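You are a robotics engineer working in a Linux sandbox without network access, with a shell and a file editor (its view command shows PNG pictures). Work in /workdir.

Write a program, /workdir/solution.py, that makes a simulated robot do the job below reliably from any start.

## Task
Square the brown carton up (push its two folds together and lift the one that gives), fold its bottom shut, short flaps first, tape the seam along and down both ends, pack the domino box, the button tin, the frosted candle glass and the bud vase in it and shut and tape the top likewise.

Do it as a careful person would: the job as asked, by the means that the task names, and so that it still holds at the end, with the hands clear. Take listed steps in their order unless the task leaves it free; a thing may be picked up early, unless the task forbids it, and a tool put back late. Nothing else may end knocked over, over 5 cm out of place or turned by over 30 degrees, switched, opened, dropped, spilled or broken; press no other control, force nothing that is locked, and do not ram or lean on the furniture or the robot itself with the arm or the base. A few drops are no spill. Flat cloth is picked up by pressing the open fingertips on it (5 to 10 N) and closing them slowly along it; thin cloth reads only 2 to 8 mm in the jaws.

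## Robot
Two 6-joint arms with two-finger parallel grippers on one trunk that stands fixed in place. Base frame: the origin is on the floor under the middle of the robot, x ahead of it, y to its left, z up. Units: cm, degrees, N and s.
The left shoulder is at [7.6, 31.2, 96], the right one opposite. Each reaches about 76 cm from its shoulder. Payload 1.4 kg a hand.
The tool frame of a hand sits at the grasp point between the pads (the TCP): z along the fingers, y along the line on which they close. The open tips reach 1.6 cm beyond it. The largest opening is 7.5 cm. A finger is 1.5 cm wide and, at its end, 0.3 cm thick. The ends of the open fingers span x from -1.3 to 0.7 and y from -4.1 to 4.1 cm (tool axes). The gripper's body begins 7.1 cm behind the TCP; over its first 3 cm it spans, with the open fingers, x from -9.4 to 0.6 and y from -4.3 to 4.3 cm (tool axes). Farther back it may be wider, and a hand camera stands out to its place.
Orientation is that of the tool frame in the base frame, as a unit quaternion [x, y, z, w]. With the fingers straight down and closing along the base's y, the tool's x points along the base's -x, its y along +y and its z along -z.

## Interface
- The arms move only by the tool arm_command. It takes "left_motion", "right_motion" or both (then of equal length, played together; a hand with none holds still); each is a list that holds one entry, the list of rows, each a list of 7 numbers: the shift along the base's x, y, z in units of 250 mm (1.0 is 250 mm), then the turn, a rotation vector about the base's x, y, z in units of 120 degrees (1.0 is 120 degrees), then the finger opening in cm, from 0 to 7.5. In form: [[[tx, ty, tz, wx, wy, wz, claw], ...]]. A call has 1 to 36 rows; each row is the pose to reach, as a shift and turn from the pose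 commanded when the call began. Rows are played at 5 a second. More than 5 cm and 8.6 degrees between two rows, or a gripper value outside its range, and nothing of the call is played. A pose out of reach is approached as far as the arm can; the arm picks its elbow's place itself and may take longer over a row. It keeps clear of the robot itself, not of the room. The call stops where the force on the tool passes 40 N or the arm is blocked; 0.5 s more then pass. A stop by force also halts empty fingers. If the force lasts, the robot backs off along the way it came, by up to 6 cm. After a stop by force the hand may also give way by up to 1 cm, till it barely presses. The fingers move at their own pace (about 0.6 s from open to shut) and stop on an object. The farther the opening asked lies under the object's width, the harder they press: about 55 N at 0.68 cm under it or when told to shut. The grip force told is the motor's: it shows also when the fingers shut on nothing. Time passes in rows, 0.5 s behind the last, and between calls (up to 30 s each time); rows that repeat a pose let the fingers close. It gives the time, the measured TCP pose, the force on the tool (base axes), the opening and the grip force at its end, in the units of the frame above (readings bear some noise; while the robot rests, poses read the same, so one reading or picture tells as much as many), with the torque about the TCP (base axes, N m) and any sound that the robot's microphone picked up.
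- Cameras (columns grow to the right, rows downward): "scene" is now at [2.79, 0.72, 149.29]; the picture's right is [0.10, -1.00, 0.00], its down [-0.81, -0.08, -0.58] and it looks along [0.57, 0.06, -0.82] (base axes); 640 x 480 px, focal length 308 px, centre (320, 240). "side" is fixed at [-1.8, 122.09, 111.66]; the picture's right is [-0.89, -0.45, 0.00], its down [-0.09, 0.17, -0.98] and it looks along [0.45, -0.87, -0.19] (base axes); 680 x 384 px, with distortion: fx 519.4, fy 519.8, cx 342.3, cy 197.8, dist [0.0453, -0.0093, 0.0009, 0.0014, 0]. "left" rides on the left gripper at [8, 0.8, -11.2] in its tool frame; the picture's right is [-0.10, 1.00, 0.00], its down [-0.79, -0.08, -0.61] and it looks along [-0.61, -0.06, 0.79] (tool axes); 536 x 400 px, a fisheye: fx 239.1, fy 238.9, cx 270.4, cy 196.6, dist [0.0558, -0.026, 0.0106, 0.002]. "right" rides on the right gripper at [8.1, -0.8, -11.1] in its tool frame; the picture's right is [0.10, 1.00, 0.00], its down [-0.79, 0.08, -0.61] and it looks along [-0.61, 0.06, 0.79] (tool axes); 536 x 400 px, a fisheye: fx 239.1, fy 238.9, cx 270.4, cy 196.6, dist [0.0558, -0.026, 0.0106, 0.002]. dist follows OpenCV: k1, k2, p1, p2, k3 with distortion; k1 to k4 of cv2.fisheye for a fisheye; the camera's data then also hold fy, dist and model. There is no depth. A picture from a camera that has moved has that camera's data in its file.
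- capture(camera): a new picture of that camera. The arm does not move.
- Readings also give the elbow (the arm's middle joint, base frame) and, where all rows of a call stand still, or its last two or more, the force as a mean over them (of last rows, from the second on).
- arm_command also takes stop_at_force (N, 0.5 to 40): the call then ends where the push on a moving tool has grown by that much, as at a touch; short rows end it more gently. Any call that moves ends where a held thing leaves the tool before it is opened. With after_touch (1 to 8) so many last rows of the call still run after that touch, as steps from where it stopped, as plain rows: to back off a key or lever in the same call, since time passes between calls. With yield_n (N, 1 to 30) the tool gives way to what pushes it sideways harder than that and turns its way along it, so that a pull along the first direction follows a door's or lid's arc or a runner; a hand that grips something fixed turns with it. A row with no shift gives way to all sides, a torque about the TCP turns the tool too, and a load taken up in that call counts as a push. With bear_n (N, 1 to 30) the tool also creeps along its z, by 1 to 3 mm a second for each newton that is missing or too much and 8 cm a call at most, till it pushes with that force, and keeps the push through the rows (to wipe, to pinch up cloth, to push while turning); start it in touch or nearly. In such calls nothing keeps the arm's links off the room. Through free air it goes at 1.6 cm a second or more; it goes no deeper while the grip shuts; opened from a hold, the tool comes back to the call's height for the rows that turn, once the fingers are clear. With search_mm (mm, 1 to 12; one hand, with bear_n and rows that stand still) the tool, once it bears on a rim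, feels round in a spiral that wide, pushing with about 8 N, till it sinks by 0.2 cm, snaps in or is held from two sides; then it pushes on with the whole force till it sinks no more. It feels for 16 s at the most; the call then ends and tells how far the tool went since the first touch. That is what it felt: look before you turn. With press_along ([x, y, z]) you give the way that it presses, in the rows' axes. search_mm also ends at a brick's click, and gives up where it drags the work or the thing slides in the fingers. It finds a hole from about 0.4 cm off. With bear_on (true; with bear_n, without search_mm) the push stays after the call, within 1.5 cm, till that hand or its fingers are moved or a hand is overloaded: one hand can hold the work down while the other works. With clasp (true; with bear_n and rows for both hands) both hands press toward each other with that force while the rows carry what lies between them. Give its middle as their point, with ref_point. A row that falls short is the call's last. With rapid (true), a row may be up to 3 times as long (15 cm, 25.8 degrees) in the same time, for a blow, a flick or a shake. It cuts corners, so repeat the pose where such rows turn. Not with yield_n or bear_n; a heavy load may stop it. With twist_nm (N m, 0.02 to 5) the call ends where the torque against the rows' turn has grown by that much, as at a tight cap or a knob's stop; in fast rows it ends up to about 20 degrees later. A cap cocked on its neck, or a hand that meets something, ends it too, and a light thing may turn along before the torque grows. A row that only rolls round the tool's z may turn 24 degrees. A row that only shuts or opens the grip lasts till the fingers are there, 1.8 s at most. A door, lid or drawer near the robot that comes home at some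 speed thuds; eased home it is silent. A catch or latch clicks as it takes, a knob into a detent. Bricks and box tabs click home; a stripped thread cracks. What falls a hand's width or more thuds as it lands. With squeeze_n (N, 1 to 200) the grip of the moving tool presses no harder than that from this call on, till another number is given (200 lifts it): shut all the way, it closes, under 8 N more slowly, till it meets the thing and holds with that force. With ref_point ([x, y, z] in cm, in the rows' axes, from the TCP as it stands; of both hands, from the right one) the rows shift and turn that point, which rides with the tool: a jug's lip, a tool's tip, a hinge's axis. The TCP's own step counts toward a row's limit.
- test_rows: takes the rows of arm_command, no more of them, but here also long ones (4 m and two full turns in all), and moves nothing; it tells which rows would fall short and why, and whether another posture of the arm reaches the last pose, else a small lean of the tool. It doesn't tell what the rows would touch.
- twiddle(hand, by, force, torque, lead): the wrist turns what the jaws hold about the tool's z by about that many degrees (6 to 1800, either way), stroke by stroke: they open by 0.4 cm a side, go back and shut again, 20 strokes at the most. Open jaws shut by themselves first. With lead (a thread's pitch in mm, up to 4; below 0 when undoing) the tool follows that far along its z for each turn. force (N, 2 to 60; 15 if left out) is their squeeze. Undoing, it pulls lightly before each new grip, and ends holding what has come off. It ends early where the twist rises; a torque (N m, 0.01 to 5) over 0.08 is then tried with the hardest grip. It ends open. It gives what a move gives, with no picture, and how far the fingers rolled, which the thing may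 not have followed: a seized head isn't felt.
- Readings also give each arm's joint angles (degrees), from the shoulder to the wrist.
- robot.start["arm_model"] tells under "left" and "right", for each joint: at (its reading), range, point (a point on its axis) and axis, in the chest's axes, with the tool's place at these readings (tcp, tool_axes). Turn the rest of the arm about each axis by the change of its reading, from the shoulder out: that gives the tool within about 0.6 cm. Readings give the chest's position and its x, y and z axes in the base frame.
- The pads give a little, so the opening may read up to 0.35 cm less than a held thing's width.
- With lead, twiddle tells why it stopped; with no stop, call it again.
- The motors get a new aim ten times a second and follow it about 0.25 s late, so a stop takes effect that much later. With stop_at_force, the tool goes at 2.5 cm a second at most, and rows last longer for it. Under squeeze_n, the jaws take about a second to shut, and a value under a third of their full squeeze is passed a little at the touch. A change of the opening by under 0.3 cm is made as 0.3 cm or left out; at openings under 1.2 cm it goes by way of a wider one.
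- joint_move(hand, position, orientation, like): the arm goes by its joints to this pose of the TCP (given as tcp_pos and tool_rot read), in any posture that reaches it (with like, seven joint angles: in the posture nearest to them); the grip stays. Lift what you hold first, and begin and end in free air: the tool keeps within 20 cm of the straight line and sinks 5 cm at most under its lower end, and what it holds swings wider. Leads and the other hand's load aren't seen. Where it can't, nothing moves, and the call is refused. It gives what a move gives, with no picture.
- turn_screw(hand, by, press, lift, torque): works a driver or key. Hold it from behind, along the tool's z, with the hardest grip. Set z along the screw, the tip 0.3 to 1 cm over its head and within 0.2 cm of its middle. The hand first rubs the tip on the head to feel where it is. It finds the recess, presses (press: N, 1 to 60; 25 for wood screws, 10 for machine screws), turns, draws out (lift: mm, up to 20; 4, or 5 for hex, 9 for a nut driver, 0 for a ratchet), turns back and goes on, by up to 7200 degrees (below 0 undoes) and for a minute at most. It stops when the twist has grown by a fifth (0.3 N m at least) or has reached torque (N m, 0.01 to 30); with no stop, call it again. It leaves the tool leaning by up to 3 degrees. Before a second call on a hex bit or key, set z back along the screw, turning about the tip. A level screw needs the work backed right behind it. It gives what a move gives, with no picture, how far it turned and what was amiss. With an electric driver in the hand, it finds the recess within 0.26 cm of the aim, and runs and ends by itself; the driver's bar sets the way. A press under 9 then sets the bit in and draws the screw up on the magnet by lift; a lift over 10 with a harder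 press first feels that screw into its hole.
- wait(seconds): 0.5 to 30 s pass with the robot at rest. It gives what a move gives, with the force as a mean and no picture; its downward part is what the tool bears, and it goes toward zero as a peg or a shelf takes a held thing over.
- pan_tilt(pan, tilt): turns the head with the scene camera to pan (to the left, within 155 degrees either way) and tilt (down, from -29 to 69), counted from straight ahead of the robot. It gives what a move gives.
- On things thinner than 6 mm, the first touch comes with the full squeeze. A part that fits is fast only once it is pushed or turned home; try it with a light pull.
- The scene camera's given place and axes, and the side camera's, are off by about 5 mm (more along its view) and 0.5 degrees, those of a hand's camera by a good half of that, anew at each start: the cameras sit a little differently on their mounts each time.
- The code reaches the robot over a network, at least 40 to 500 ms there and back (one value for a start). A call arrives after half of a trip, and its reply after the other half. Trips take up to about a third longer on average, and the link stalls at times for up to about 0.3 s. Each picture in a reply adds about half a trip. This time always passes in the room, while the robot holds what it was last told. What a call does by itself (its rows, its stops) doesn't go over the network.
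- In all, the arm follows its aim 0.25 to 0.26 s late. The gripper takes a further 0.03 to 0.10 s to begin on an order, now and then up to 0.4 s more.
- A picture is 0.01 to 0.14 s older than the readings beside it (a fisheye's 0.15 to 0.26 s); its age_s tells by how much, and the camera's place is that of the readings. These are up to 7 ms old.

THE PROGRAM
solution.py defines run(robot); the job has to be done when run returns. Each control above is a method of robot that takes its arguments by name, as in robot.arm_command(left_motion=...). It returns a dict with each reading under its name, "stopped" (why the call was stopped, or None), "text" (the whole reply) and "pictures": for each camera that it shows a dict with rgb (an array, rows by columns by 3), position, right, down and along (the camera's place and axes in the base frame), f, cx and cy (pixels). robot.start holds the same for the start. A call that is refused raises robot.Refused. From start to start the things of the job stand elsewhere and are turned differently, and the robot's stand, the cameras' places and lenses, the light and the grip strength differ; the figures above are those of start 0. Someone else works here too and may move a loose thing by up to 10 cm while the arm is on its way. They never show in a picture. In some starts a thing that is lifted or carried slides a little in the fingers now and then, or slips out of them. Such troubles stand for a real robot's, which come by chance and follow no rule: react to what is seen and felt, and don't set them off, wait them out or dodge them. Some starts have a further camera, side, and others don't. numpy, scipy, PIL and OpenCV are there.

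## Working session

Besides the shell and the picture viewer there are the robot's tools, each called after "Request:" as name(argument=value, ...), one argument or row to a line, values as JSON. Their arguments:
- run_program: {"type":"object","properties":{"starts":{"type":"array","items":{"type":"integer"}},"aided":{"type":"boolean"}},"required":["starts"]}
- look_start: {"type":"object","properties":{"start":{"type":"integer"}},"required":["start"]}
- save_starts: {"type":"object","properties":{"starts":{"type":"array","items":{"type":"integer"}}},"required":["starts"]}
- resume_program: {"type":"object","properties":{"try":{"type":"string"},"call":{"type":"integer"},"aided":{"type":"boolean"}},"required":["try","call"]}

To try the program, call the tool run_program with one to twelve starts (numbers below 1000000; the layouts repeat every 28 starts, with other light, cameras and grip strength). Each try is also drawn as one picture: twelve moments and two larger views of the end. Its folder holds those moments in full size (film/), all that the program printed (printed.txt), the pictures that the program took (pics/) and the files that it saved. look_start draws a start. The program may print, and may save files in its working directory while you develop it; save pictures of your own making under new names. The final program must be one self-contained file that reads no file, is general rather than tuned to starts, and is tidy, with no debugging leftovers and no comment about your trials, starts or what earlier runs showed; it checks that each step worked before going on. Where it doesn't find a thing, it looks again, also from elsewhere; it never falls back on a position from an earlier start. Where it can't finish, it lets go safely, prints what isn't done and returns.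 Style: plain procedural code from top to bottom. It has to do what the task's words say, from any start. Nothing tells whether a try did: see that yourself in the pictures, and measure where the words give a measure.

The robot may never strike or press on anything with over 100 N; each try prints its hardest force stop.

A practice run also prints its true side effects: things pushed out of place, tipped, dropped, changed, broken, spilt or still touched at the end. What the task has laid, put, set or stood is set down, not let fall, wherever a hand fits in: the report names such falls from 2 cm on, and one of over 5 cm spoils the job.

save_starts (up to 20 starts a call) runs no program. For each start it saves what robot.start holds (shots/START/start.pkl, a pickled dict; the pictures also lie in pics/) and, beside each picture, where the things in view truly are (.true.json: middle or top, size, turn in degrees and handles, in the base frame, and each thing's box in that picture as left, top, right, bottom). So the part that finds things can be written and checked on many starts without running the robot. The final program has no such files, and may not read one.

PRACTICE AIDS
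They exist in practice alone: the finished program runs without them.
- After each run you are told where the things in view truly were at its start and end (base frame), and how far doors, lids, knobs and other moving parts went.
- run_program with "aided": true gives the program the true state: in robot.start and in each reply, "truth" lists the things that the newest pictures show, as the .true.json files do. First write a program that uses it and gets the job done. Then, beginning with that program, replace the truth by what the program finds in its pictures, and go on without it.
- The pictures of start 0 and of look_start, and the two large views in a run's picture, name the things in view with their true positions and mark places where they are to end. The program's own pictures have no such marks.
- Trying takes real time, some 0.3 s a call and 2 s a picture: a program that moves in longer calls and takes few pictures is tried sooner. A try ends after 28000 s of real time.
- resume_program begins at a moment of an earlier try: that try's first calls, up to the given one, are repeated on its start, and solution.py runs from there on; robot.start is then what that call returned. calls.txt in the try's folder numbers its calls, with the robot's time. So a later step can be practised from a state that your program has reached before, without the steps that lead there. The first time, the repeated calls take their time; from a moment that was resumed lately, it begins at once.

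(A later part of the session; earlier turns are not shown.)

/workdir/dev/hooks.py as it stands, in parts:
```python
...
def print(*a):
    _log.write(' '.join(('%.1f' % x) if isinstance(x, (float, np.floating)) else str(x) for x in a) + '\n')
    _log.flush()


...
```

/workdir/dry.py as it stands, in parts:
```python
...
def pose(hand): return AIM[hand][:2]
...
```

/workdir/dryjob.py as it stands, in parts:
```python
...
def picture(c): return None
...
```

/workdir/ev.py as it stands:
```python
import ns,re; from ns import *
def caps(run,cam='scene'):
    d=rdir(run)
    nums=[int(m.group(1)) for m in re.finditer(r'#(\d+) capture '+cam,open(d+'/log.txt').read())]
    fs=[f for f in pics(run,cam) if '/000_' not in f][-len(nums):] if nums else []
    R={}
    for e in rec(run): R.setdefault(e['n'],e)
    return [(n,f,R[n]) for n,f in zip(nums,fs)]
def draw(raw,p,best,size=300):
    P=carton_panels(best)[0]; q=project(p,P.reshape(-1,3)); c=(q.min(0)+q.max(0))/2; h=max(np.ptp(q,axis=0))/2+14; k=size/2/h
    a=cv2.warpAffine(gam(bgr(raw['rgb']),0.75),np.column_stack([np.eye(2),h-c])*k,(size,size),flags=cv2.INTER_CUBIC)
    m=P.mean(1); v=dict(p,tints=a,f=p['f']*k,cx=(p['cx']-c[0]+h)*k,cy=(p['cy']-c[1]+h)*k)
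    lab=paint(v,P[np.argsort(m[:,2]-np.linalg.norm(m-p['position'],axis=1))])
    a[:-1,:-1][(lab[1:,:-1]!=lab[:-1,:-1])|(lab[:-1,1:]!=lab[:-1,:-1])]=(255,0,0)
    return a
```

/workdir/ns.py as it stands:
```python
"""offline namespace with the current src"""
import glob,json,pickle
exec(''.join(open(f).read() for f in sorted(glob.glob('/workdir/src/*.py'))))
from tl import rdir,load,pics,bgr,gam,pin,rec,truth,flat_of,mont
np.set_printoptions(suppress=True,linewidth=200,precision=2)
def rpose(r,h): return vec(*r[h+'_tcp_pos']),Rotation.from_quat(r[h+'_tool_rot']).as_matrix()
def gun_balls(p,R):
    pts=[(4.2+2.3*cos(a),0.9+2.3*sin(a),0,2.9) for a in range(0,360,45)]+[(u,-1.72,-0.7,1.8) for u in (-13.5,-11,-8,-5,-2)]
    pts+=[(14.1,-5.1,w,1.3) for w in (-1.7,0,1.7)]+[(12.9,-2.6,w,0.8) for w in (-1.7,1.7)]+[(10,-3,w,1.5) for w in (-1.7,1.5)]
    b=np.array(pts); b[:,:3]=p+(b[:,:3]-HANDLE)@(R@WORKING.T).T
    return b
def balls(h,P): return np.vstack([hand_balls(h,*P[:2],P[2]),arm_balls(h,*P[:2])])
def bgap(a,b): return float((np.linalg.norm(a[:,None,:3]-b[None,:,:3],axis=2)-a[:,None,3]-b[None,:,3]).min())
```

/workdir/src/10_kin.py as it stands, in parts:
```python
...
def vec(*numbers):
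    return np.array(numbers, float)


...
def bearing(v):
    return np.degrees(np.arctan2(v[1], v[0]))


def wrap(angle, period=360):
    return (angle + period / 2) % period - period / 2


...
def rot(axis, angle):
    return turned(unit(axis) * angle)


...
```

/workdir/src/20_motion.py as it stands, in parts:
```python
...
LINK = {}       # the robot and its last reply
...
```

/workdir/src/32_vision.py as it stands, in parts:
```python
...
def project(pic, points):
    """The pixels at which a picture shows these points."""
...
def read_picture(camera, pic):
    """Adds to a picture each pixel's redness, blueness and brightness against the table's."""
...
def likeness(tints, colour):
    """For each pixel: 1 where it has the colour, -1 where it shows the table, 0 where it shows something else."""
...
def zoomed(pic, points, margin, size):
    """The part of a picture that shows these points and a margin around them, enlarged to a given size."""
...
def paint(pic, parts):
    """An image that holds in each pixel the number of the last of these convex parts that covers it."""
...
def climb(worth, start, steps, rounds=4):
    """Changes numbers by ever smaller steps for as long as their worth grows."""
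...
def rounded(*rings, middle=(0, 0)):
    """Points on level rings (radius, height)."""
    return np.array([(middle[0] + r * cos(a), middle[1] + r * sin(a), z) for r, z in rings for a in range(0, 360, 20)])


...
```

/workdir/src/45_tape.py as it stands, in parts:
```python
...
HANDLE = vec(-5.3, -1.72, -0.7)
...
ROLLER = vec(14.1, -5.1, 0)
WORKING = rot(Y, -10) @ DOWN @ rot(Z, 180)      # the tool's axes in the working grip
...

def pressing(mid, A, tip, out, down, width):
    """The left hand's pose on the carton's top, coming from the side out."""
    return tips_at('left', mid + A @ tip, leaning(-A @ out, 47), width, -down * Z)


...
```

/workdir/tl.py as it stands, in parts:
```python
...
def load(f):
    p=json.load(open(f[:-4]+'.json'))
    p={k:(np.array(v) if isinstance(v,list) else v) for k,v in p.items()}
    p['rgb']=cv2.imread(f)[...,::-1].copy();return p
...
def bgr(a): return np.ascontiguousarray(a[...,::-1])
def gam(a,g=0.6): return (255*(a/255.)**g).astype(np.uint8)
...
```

View /workdir/v/a.png

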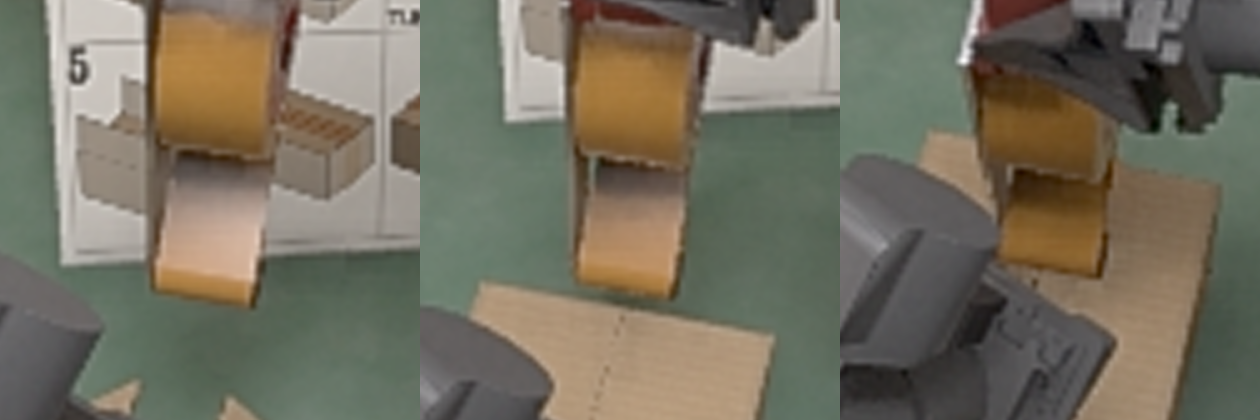

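```bash
cd /workdir && python - <<'E'
s=open('src/45_tape.py').read()
s=s.replace('''def pressing(mid, A, tip''','''def roller_astray(mid, A):
    """How far across the carton the scene camera sees the taped roller from where the arm's readings put it."""
    pic, (p, R) = picture('scene'), pose('right')
    roller = p + (rounded((1.35, -2.4), (1.35, 2.4)) + ROLLER - HANDLE) @ (R @ WORKING.T).T
    view = zoomed(pic, roller, 4, 200)
    like = likeness(view['tints'], 'orange') - 0.5 * np.maximum(likeness(view['tints'], 'card'), 0)

    def worth(off):
        return like[paint(view, [roller + A @ vec(off[0], 0, off[1])]) > 0].mean() - 0.03 * abs(off[1])
    off, shows = max((climb(worth, (across, 0), vec(0.8, 0.8)) for across in (-2, 0, 2)), key=lambda found: found[1])
    print('roller', off, shows * 10)
    return off[0] if shows > 0.15 else None


def pressing(mid, A, tip''')
open('src/45_tape.py','w').write(s)
E
cat > t3.py <<'E'
from ev import *
import ns
ims=[]
for run in ('096','092','074','070'):
  for n,f,e in caps(run)[:20]:
    P,R=rpose(e['r'],'right'); T=e['truth']
    if 'brown carton back wall' not in T: continue
    a,b=vec(*T['brown carton']['centre']),vec(*T['brown carton back wall']['centre']); mid=(a+b)/2; A=rot(Z,76+wrap(bearing(b-a)-76,180))
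    roller=P+R@WORKING.T@(ROLLER-HANDLE); at=A.T@(roller-mid)
    if abs(at[0])<3 and 4<at[2]<10 and 2<e['r']['right_gripper_width']<2.5 and run in('096','092'):
        raw=load(f); p=read_picture('scene',raw); p['position']=p['position']+vec(-1.35,0.7,0)
        ns.picture=lambda c:p; LINK['reply']=e['r']
        print(run,n,at); off=ns.roller_astray(mid,A)
        c=project(p,roller+2*Z); h=32; k=250/2/h
        im=cv2.warpAffine(gam(bgr(raw['rgb']),0.7),np.column_stack([np.eye(2),h-c])*k,(250,250),flags=cv2.INTER_CUBIC)
        for w in (-2.4,2.4): cv2.circle(im,tuple(((project(p,roller+A[:,0]*(w+(off or 0)))-c+h)*k).astype(int).tolist()),2,(255,0,0),-1)
        ims.append(im)
cv2.imwrite('v/a.png',np.hstack(ims[:5]))
E
./py t3.py
```

```text
096 425 [  0.43 -10.95   9.03]
roller [-0.5 -0.6] 5.445719428062439
096 445 [-0.05 -3.45  6.78]
roller [-0.7  1. ] 8.080150198936462
096 452 [-0.38  9.96  6.44]
roller [3.8 0. ] 9.908910393714905
092 118 [  0.3  -10.94   8.54]
roller [-0.7 -0.7] 3.8003092789649964
092 138 [-0.17 -3.22  6.77]
roller [-0.8  0.9] 8.68813286304474
092 145 [-0.2   9.93  6.43]
roller [9.6 0. ] 9.937443733215332
```

View /workdir/v/a.png

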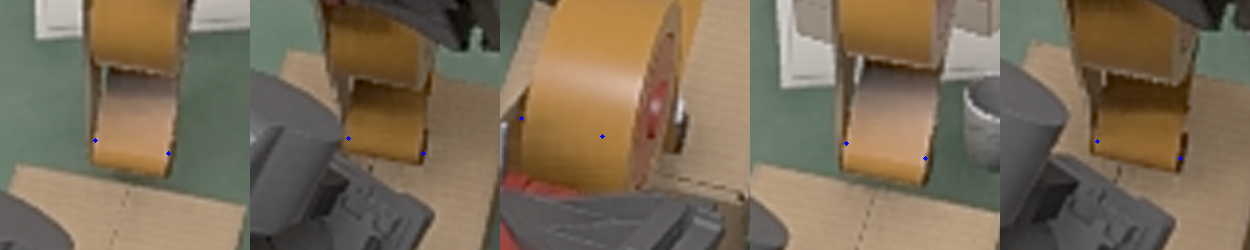

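```bash
cd /workdir && wc -l src/* dev/* build.py
```

```text
   175 src/10_kin.py
   128 src/20_motion.py
    34 src/30_world.py
   330 src/32_vision.py
   188 src/40_carton.py
    47 src/42_turn.py
   137 src/45_tape.py
   284 src/50_things.py
   167 src/60_job.py
    40 dev/cam.py
    20 dev/e1.py
    28 dev/e10.py
     9 dev/e11.py
    22 dev/e12.py
    15 dev/e13.py
    31 dev/e14.py
     7 dev/e15.py
    41 dev/e2.py
    11 dev/e3.py
    30 dev/e4.py
    32 dev/e5.py
    24 dev/e6.py
    18 dev/e7.py
    21 dev/e8.py
     6 dev/e9.py
    79 dev/gun0.py
   209 dev/hooks.py
   157 dev/hooks_old.py
   102 dev/kin.py
     3 dev/main.py
    24 dev/map1.py
    33 dev/map2.py
    22 dev/map3.py
   221 dev/mot.py
    12 dev/q1.py
    22 dev/q2.py
    17 dev/sq.py
   112 dev/st1.py
    73 dev/st2.py
    52 dev/st3.py
    41 dev/st4.py
    18 build.py
  3042 total
```

```bash
cd /workdir && cat src/10_kin.py src/20_motion.py
```

```text
"""Makes up a flat carton, tapes its bottom, packs four things in it, and shuts and tapes its top.

Lengths are in cm, angles in degrees, forces in N. A pose is (place, axes) or (place, axes, opening).
"""
import itertools

import cv2
import numpy as np
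from scipy import ndimage, optimize
from scipy.spatial.transform import Rotation

X, Y, Z = np.eye(3)
TABLE = 74.0
SIDE = {'left': 1.0, 'right': -1.0}
OTHER = {'left': 'right', 'right': 'left'}
DOWN = np.diag([-1.0, 1.0, -1.0])


class Trouble(Exception):
    """A step did not work."""


# ---------------------------------------------------------------- geometry

def vec(*numbers):
    return np.array(numbers, float)


def unit(v):
    return np.asarray(v, float) / np.linalg.norm(v)


def sin(angle):
    return np.sin(np.radians(angle))


def cos(angle):
    return np.cos(np.radians(angle))


def bearing(v):
    return np.degrees(np.arctan2(v[1], v[0]))


def wrap(angle, period=360):
    return (angle + period / 2) % period - period / 2


def turned(v):
    return cv2.Rodrigues(np.radians(v))[0]


def rot(axis, angle):
    return turned(unit(axis) * angle)


def rotvec(R):
    return Rotation.from_matrix(R).as_rotvec(degrees=True)


def frame(z, x):
    """Tool axes with the fingers along z and the camera side as near to x as may be."""
    z = unit(z)
    x = unit(x - z * np.dot(x, z))
    return np.column_stack([x, np.cross(z, x), z])


def leaning(toward, lean):
    """Tool axes with the fingers down, but pointing toward this side by lean; the camera is on the other side."""
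    return frame(toward * sin(lean) - Z * cos(lean), -toward)


# ---------------------------------------------------------------- the arms

LOW = vec(-148, -88, 2, -88, 2, -118)
HIGH = vec(173, 118, 175, 88, 178, 118)
STIFFNESS = vec(80, 80, 80, 10, 10, 10)


def joints_for(hand, p, R):
    """The six joint angles of a pose, and the degrees left to the nearest joint's end (below 0: out of reach)."""
    s = SIDE[hand]
    w = p - 16.63 * R[:, 2] - 4.4 * R[:, 0] - vec(6, 30 * s, 96)
    pan = bearing(w)
    A = rot(Z, -pan) @ R
    pitch = bearing((A[2, 2], A[0, 2])) % 360
    lean = np.degrees(np.arcsin(np.clip(A[1, 2], -1, 1)))
    out, up = np.hypot(w[0], w[1]) - 2 - 7.4 * sin(pitch), w[2] - 7.4 * cos(pitch)
    stretch = (out ** 2 + up ** 2 - 26.4 ** 2 - 25.224 ** 2) / (2 * 26.4 * 25.224)
    bend = np.degrees(np.arccos(np.clip(stretch, -1, 1)))
    shoulder = bearing((up, out)) - bearing((26.4 + 25.224 * cos(bend), 25.224 * sin(bend)))
    elbow = bend + 13.76
    roll = bearing(((rot(Y, pitch) @ rot(X, -lean)).T @ A)[:, 0])
    q = vec(-s * pan, shoulder, elbow, pitch - shoulder - elbow, 90 + s * lean, -s * roll)
    return q, min((q - LOW).min(), (HIGH - q).min(), bend - 10 if stretch < 1 else -10 - 100 * (stretch - 1))


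def chain(hand, q):
    """The tool's place and axes at these joint angles, with a point on each joint's axis and that axis."""
    s = SIDE[hand]
    p, R = vec(6, 30 * s, 96), np.eye(3)
    links = (((0, 0, 0), -s * Z, 0), ((2, 0, 0), Y, 0), ((0, 0, 26.4), Y, 90), ((24.5, 0, 6), Y, 90),
             ((0, 0, -7.4), s * X, 90), ((0, 0, 0), s * Z, 0))
    points, axes = [], []
    for (shift, axis, zero), angle in zip(links, q):
        p = p + R @ shift
        points.append(p)
        axes.append(R @ axis)
        R = R @ turned(axis * (angle - zero))
    return p + R @ vec(-4.4, 0, -16.63), R @ DOWN, np.array(points), np.array(axes)


def room(hand, p, R):
    return joints_for(hand, p, R)[1]


def reachable(hand, p, R, margin=3.0):
    """The tool's axes, turned as little as is needed for the arm to reach p."""
    for _ in range(30):
        if room(hand, p, R) >= margin:
            break
        R = max((rot(axis, d) @ R for axis in (X, Y, Z) for d in (-1.5, 1.5)), key=lambda Q: room(hand, p, Q))
    return R


def bending(hand, q, push, at):
    """How far the soft joints give when a point of the tool pushes with this force."""
    p, R, points, axes = chain(hand, q)
    return np.degrees(np.cross(axes, (p + R @ at - points) / 100) @ push / STIFFNESS)


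def loaded(hand, p, R, push, at=(0, 0, 1.3)):
    """The pose to ask for so that the arm rests at p, R while a point of the tool pushes with this force."""
    q = joints_for(hand, p, R)[0]
    return chain(hand, q + bending(hand, q, push, at))[:2]


def tips_at(hand, tip, R, opening, push=(0, 0, 0)):
    """The pose that puts the point between the fingertips at tip, pushing with this force."""
    R = reachable(hand, tip - 1.5 * R[:, 2], R, 5)
    return (*loaded(hand, tip - 1.5 * R[:, 2], R, push), opening)


def hand_balls(hand, p, R, opening):
    """Balls (x, y, z, radius) that fill the fingers, the hand, its camera and the wrist."""
    balls = []
    for z, back, half in ((1.3, -0.7, 0.2), (0.2, -1.8, 0.35), (-1.2, -3.0, 0.55), (-2.8, -4.4, 0.75),
                          (-4.4, -6.0, 0.95), (-6.0, -8.3, 1.15)):
        for x in np.linspace(0.6 - half, back, int(2 - back / 1.3)):
            balls += [(x, s * (opening / 2 + half), z, half) for s in (1, -1)]
    balls += [(x, y, -8.0, 0.95) for x in np.linspace(-8.6, -0.2, 6) for y in np.linspace(-3.5, 3.5, 5)]
    balls += [(-4.4, 0, z, 3.0) for z in (-11, -13, -15, -17.5)] + [(-8.2, 0, -9.6, 1.5)]
    balls += [(x, 0.6 * SIDE[hand], -11.8, 0.6) for x in (0, 1.5, 3, 4.5, 6)] + [(8.4, 0.8 * SIDE[hand], -11.8, 1.9)]
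    balls = np.array(balls)
    balls[:, :3] = p + balls[:, :3] @ R.T
    return balls


def arm_balls(hand, p, R):
    """Balls that fill the wrist motor and the two long links."""
    _, _, points, axes = chain(hand, joints_for(hand, p, R)[0])
    balls = [(*(points[4] + SIDE[hand] * d * axes[4]), 4.0) for d in (0.0, 4.0, 8.0)]
    for a, b in ((3, 2), (2, 1)):
        balls += [(*(points[a] + f * (points[b] - points[a])), 4.5) for f in np.linspace(0, 1, 7)]
    return np.array(balls)


def gap_to_block(balls, middle, axes, half):
    """The least distance from the balls to a block (below 0 inside it)."""
    d = np.abs((balls[:, :3] - middle) @ axes) - half
    return (np.linalg.norm(np.maximum(d, 0), axis=1) + np.minimum(d.max(1), 0) - balls[:, 3]).min()


def gap_to_trunk(balls):
    return (np.maximum(balls[:, 0] - 16.5, balls[:, 2] - 91.5) - balls[:, 3]).min()


# ---------------------------------------------------------------- moving

LINK = {}       # the robot and its last reply
AIM = {}        # for each hand: the pose that is wanted
SENT = {}       # the pose that was commanded for it
HEADING = {}    # the way that each joint last went, from -1 to 1
LOAD = {}       # the weight in the hand, and its place in the tool's axes
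EMPTY = (0.0, np.zeros(3))


def begin(robot):
    LINK.update(robot=robot, reply=robot.start)
    for hand in SIDE:
        AIM[hand] = (*pose(hand), float(np.clip(opening(hand), 0, 7.5)))
        SENT[hand] = pose(hand)
        HEADING[hand], LOAD[hand] = np.zeros(6), EMPTY


def call(name, **arguments):
    reply = getattr(LINK['robot'], name)(**arguments)
    if 'left_tcp_pos' in reply:
        LINK['reply'] = reply
    return reply


def pose(hand):
    reply = LINK['reply']
    return vec(*reply[hand + '_tcp_pos']), Rotation.from_quat(reply[hand + '_tool_rot']).as_matrix()


def tips(hand):
    p, R = pose(hand)
    return p + 1.5 * R[:, 2]


def opening(hand):
    return LINK['reply'][hand + '_gripper_width']


def between(a, b, f):
    return a[0] + f * (b[0] - a[0]), turned(f * rotvec(b[1] @ a[1].T)) @ a[1]


def rows_apart(a, b, shift, turn):
    return max(np.linalg.norm(b[0] - a[0]) / shift, np.linalg.norm(rotvec(b[1] @ a[1].T)) / turn)


def lead(hand, before, after):
    """The command that takes the hand to a pose: each joint is sent ahead by what friction and load keep it back."""
    q = joints_for(hand, *after[:2])[0]
    way = HEADING[hand] = np.clip(HEADING[hand] + (q - joints_for(hand, *before[:2])[0]) / 0.3, -1, 1)
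    reach = np.linalg.norm(after[0][:2] - 10 * after[1][:2, 2] - vec(6, 30 * SIDE[hand]))
    lag = vec(0.25, 0.026 * reach, 0.6 if way[2] > 0 else 0.95, 1.2, 0.75, 0.75)
    q = q + way * lag + bending(hand, q, LOAD[hand][0] * Z, LOAD[hand][1])
    return (*chain(hand, np.clip(q, LOW + 0.5, HIGH - 0.5))[:2], after[2])


def move(left=None, right=None, speed=20.0, turn=38.0, **how):
    """Takes one or both hands through their poses, in step with each other. Returns the robot's words."""
    ways = {hand: way if isinstance(way, list) else [way] for hand, way in (('left', left), ('right', right)) if way}
    track = {hand: [] for hand in ways}
    for k in range(max(map(len, ways.values()))):
        start = dict(AIM)
        goal = {hand: way[min(k, len(way) - 1)] for hand, way in ways.items()}
        count = int(max(rows_apart(start[hand], goal[hand], speed / 5, turn / 5) for hand in ways) + 0.999) or 1
        for f in np.arange(1, count + 1) / count:
            step = {}
            for hand in ways:
                p, R = between(start[hand], goal[hand], f)
                before, AIM[hand] = AIM[hand], (p, reachable(hand, p, R), goal[hand][2])
                step[hand] = (track[hand][-1] if track[hand] else SENT[hand], lead(hand, before, AIM[hand]))
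            parts = int(max(rows_apart(*pair, 4.9, 8.5) for pair in step.values())) + 1
            for hand, (a, b) in step.items():
                track[hand] += [(*between(a, b, part / parts), b[2]) for part in range(1, parts + 1)]
    words = ''
    for first in range(0, len(next(iter(track.values()))), 36):
        rows = {hand + '_motion': [[[*((p - SENT[hand][0]) / 25).tolist(), *(rotvec(R @ SENT[hand][1].T) / 120).tolist(),
                                     float(g)] for p, R, g in track[hand][first:first + 36]]] for hand in ways}
        reply = call('arm_command', **rows, **how)
        words += reply['text']
        short = [hand for hand in ways if reply['stopped'] or hand + ' hand out of reach' in reply['text']]
        for hand in ways:
            SENT[hand] = pose(hand) if hand in short else track[hand][first:first + 36][-1][:2]
        if short:
            for hand in ways:
                AIM[hand], HEADING[hand] = (*SENT[hand], AIM[hand][2]), np.zeros(6)
            raise Trouble('an arm was stopped on its way')
    return words


def swing(hand, goal):
    """Poses that take the hand to the goal by turning all joints evenly, without sagging on the way."""
    start = AIM[hand]
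    q0, q1 = (joints_for(hand, *end[:2])[0] for end in (start, goal))
    count = int(np.abs(q1 - q0).max() / 12) + 1
    way = []
    for f in np.arange(1, count + 1) / count:
        p, R = chain(hand, q0 + f * (q1 - q0))[:2]
        way.append((vec(*p[:2], max(p[2], start[0][2] + f * (goal[0][2] - start[0][2]))), R, goal[2]))
    return way


def grip(hand, width, force=30):
    """Opens or shuts the fingers where they are, and tells how wide they stand."""
    move(**{hand: [(*AIM[hand][:2], width)] * 2}, squeeze_n=force)
    return opening(hand)


def rest(*hands):
    """Takes the hands out to the sides, where they hide little."""
    move(**{hand: swing(hand, (vec(30, 42 * SIDE[hand], 106), leaning(X, 20), 7.5)) for hand in hands}, speed=24)


def shifted(hand, by, width=None):
    p, R, g = AIM[hand]
    return p + by, R, g if width is None else width


def felt(hand, at=(0, 0, 1.3)):
    """The force with which a point of the tool pushes, from how far the joints stand off their aim."""
    p, R = pose(hand)
    q = joints_for(hand, p, R)[0]
    _, _, points, axes = chain(hand, q)
    torque = STIFFNESS * np.radians(joints_for(hand, *AIM[hand][:2])[0] - q)
    trust = vec(1, 1, 1, 4, 6, 6)
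    return np.linalg.lstsq(np.cross(axes, (p + R @ at - points) / 100) * trust[:, None], torque * trust, rcond=None)[0]
```

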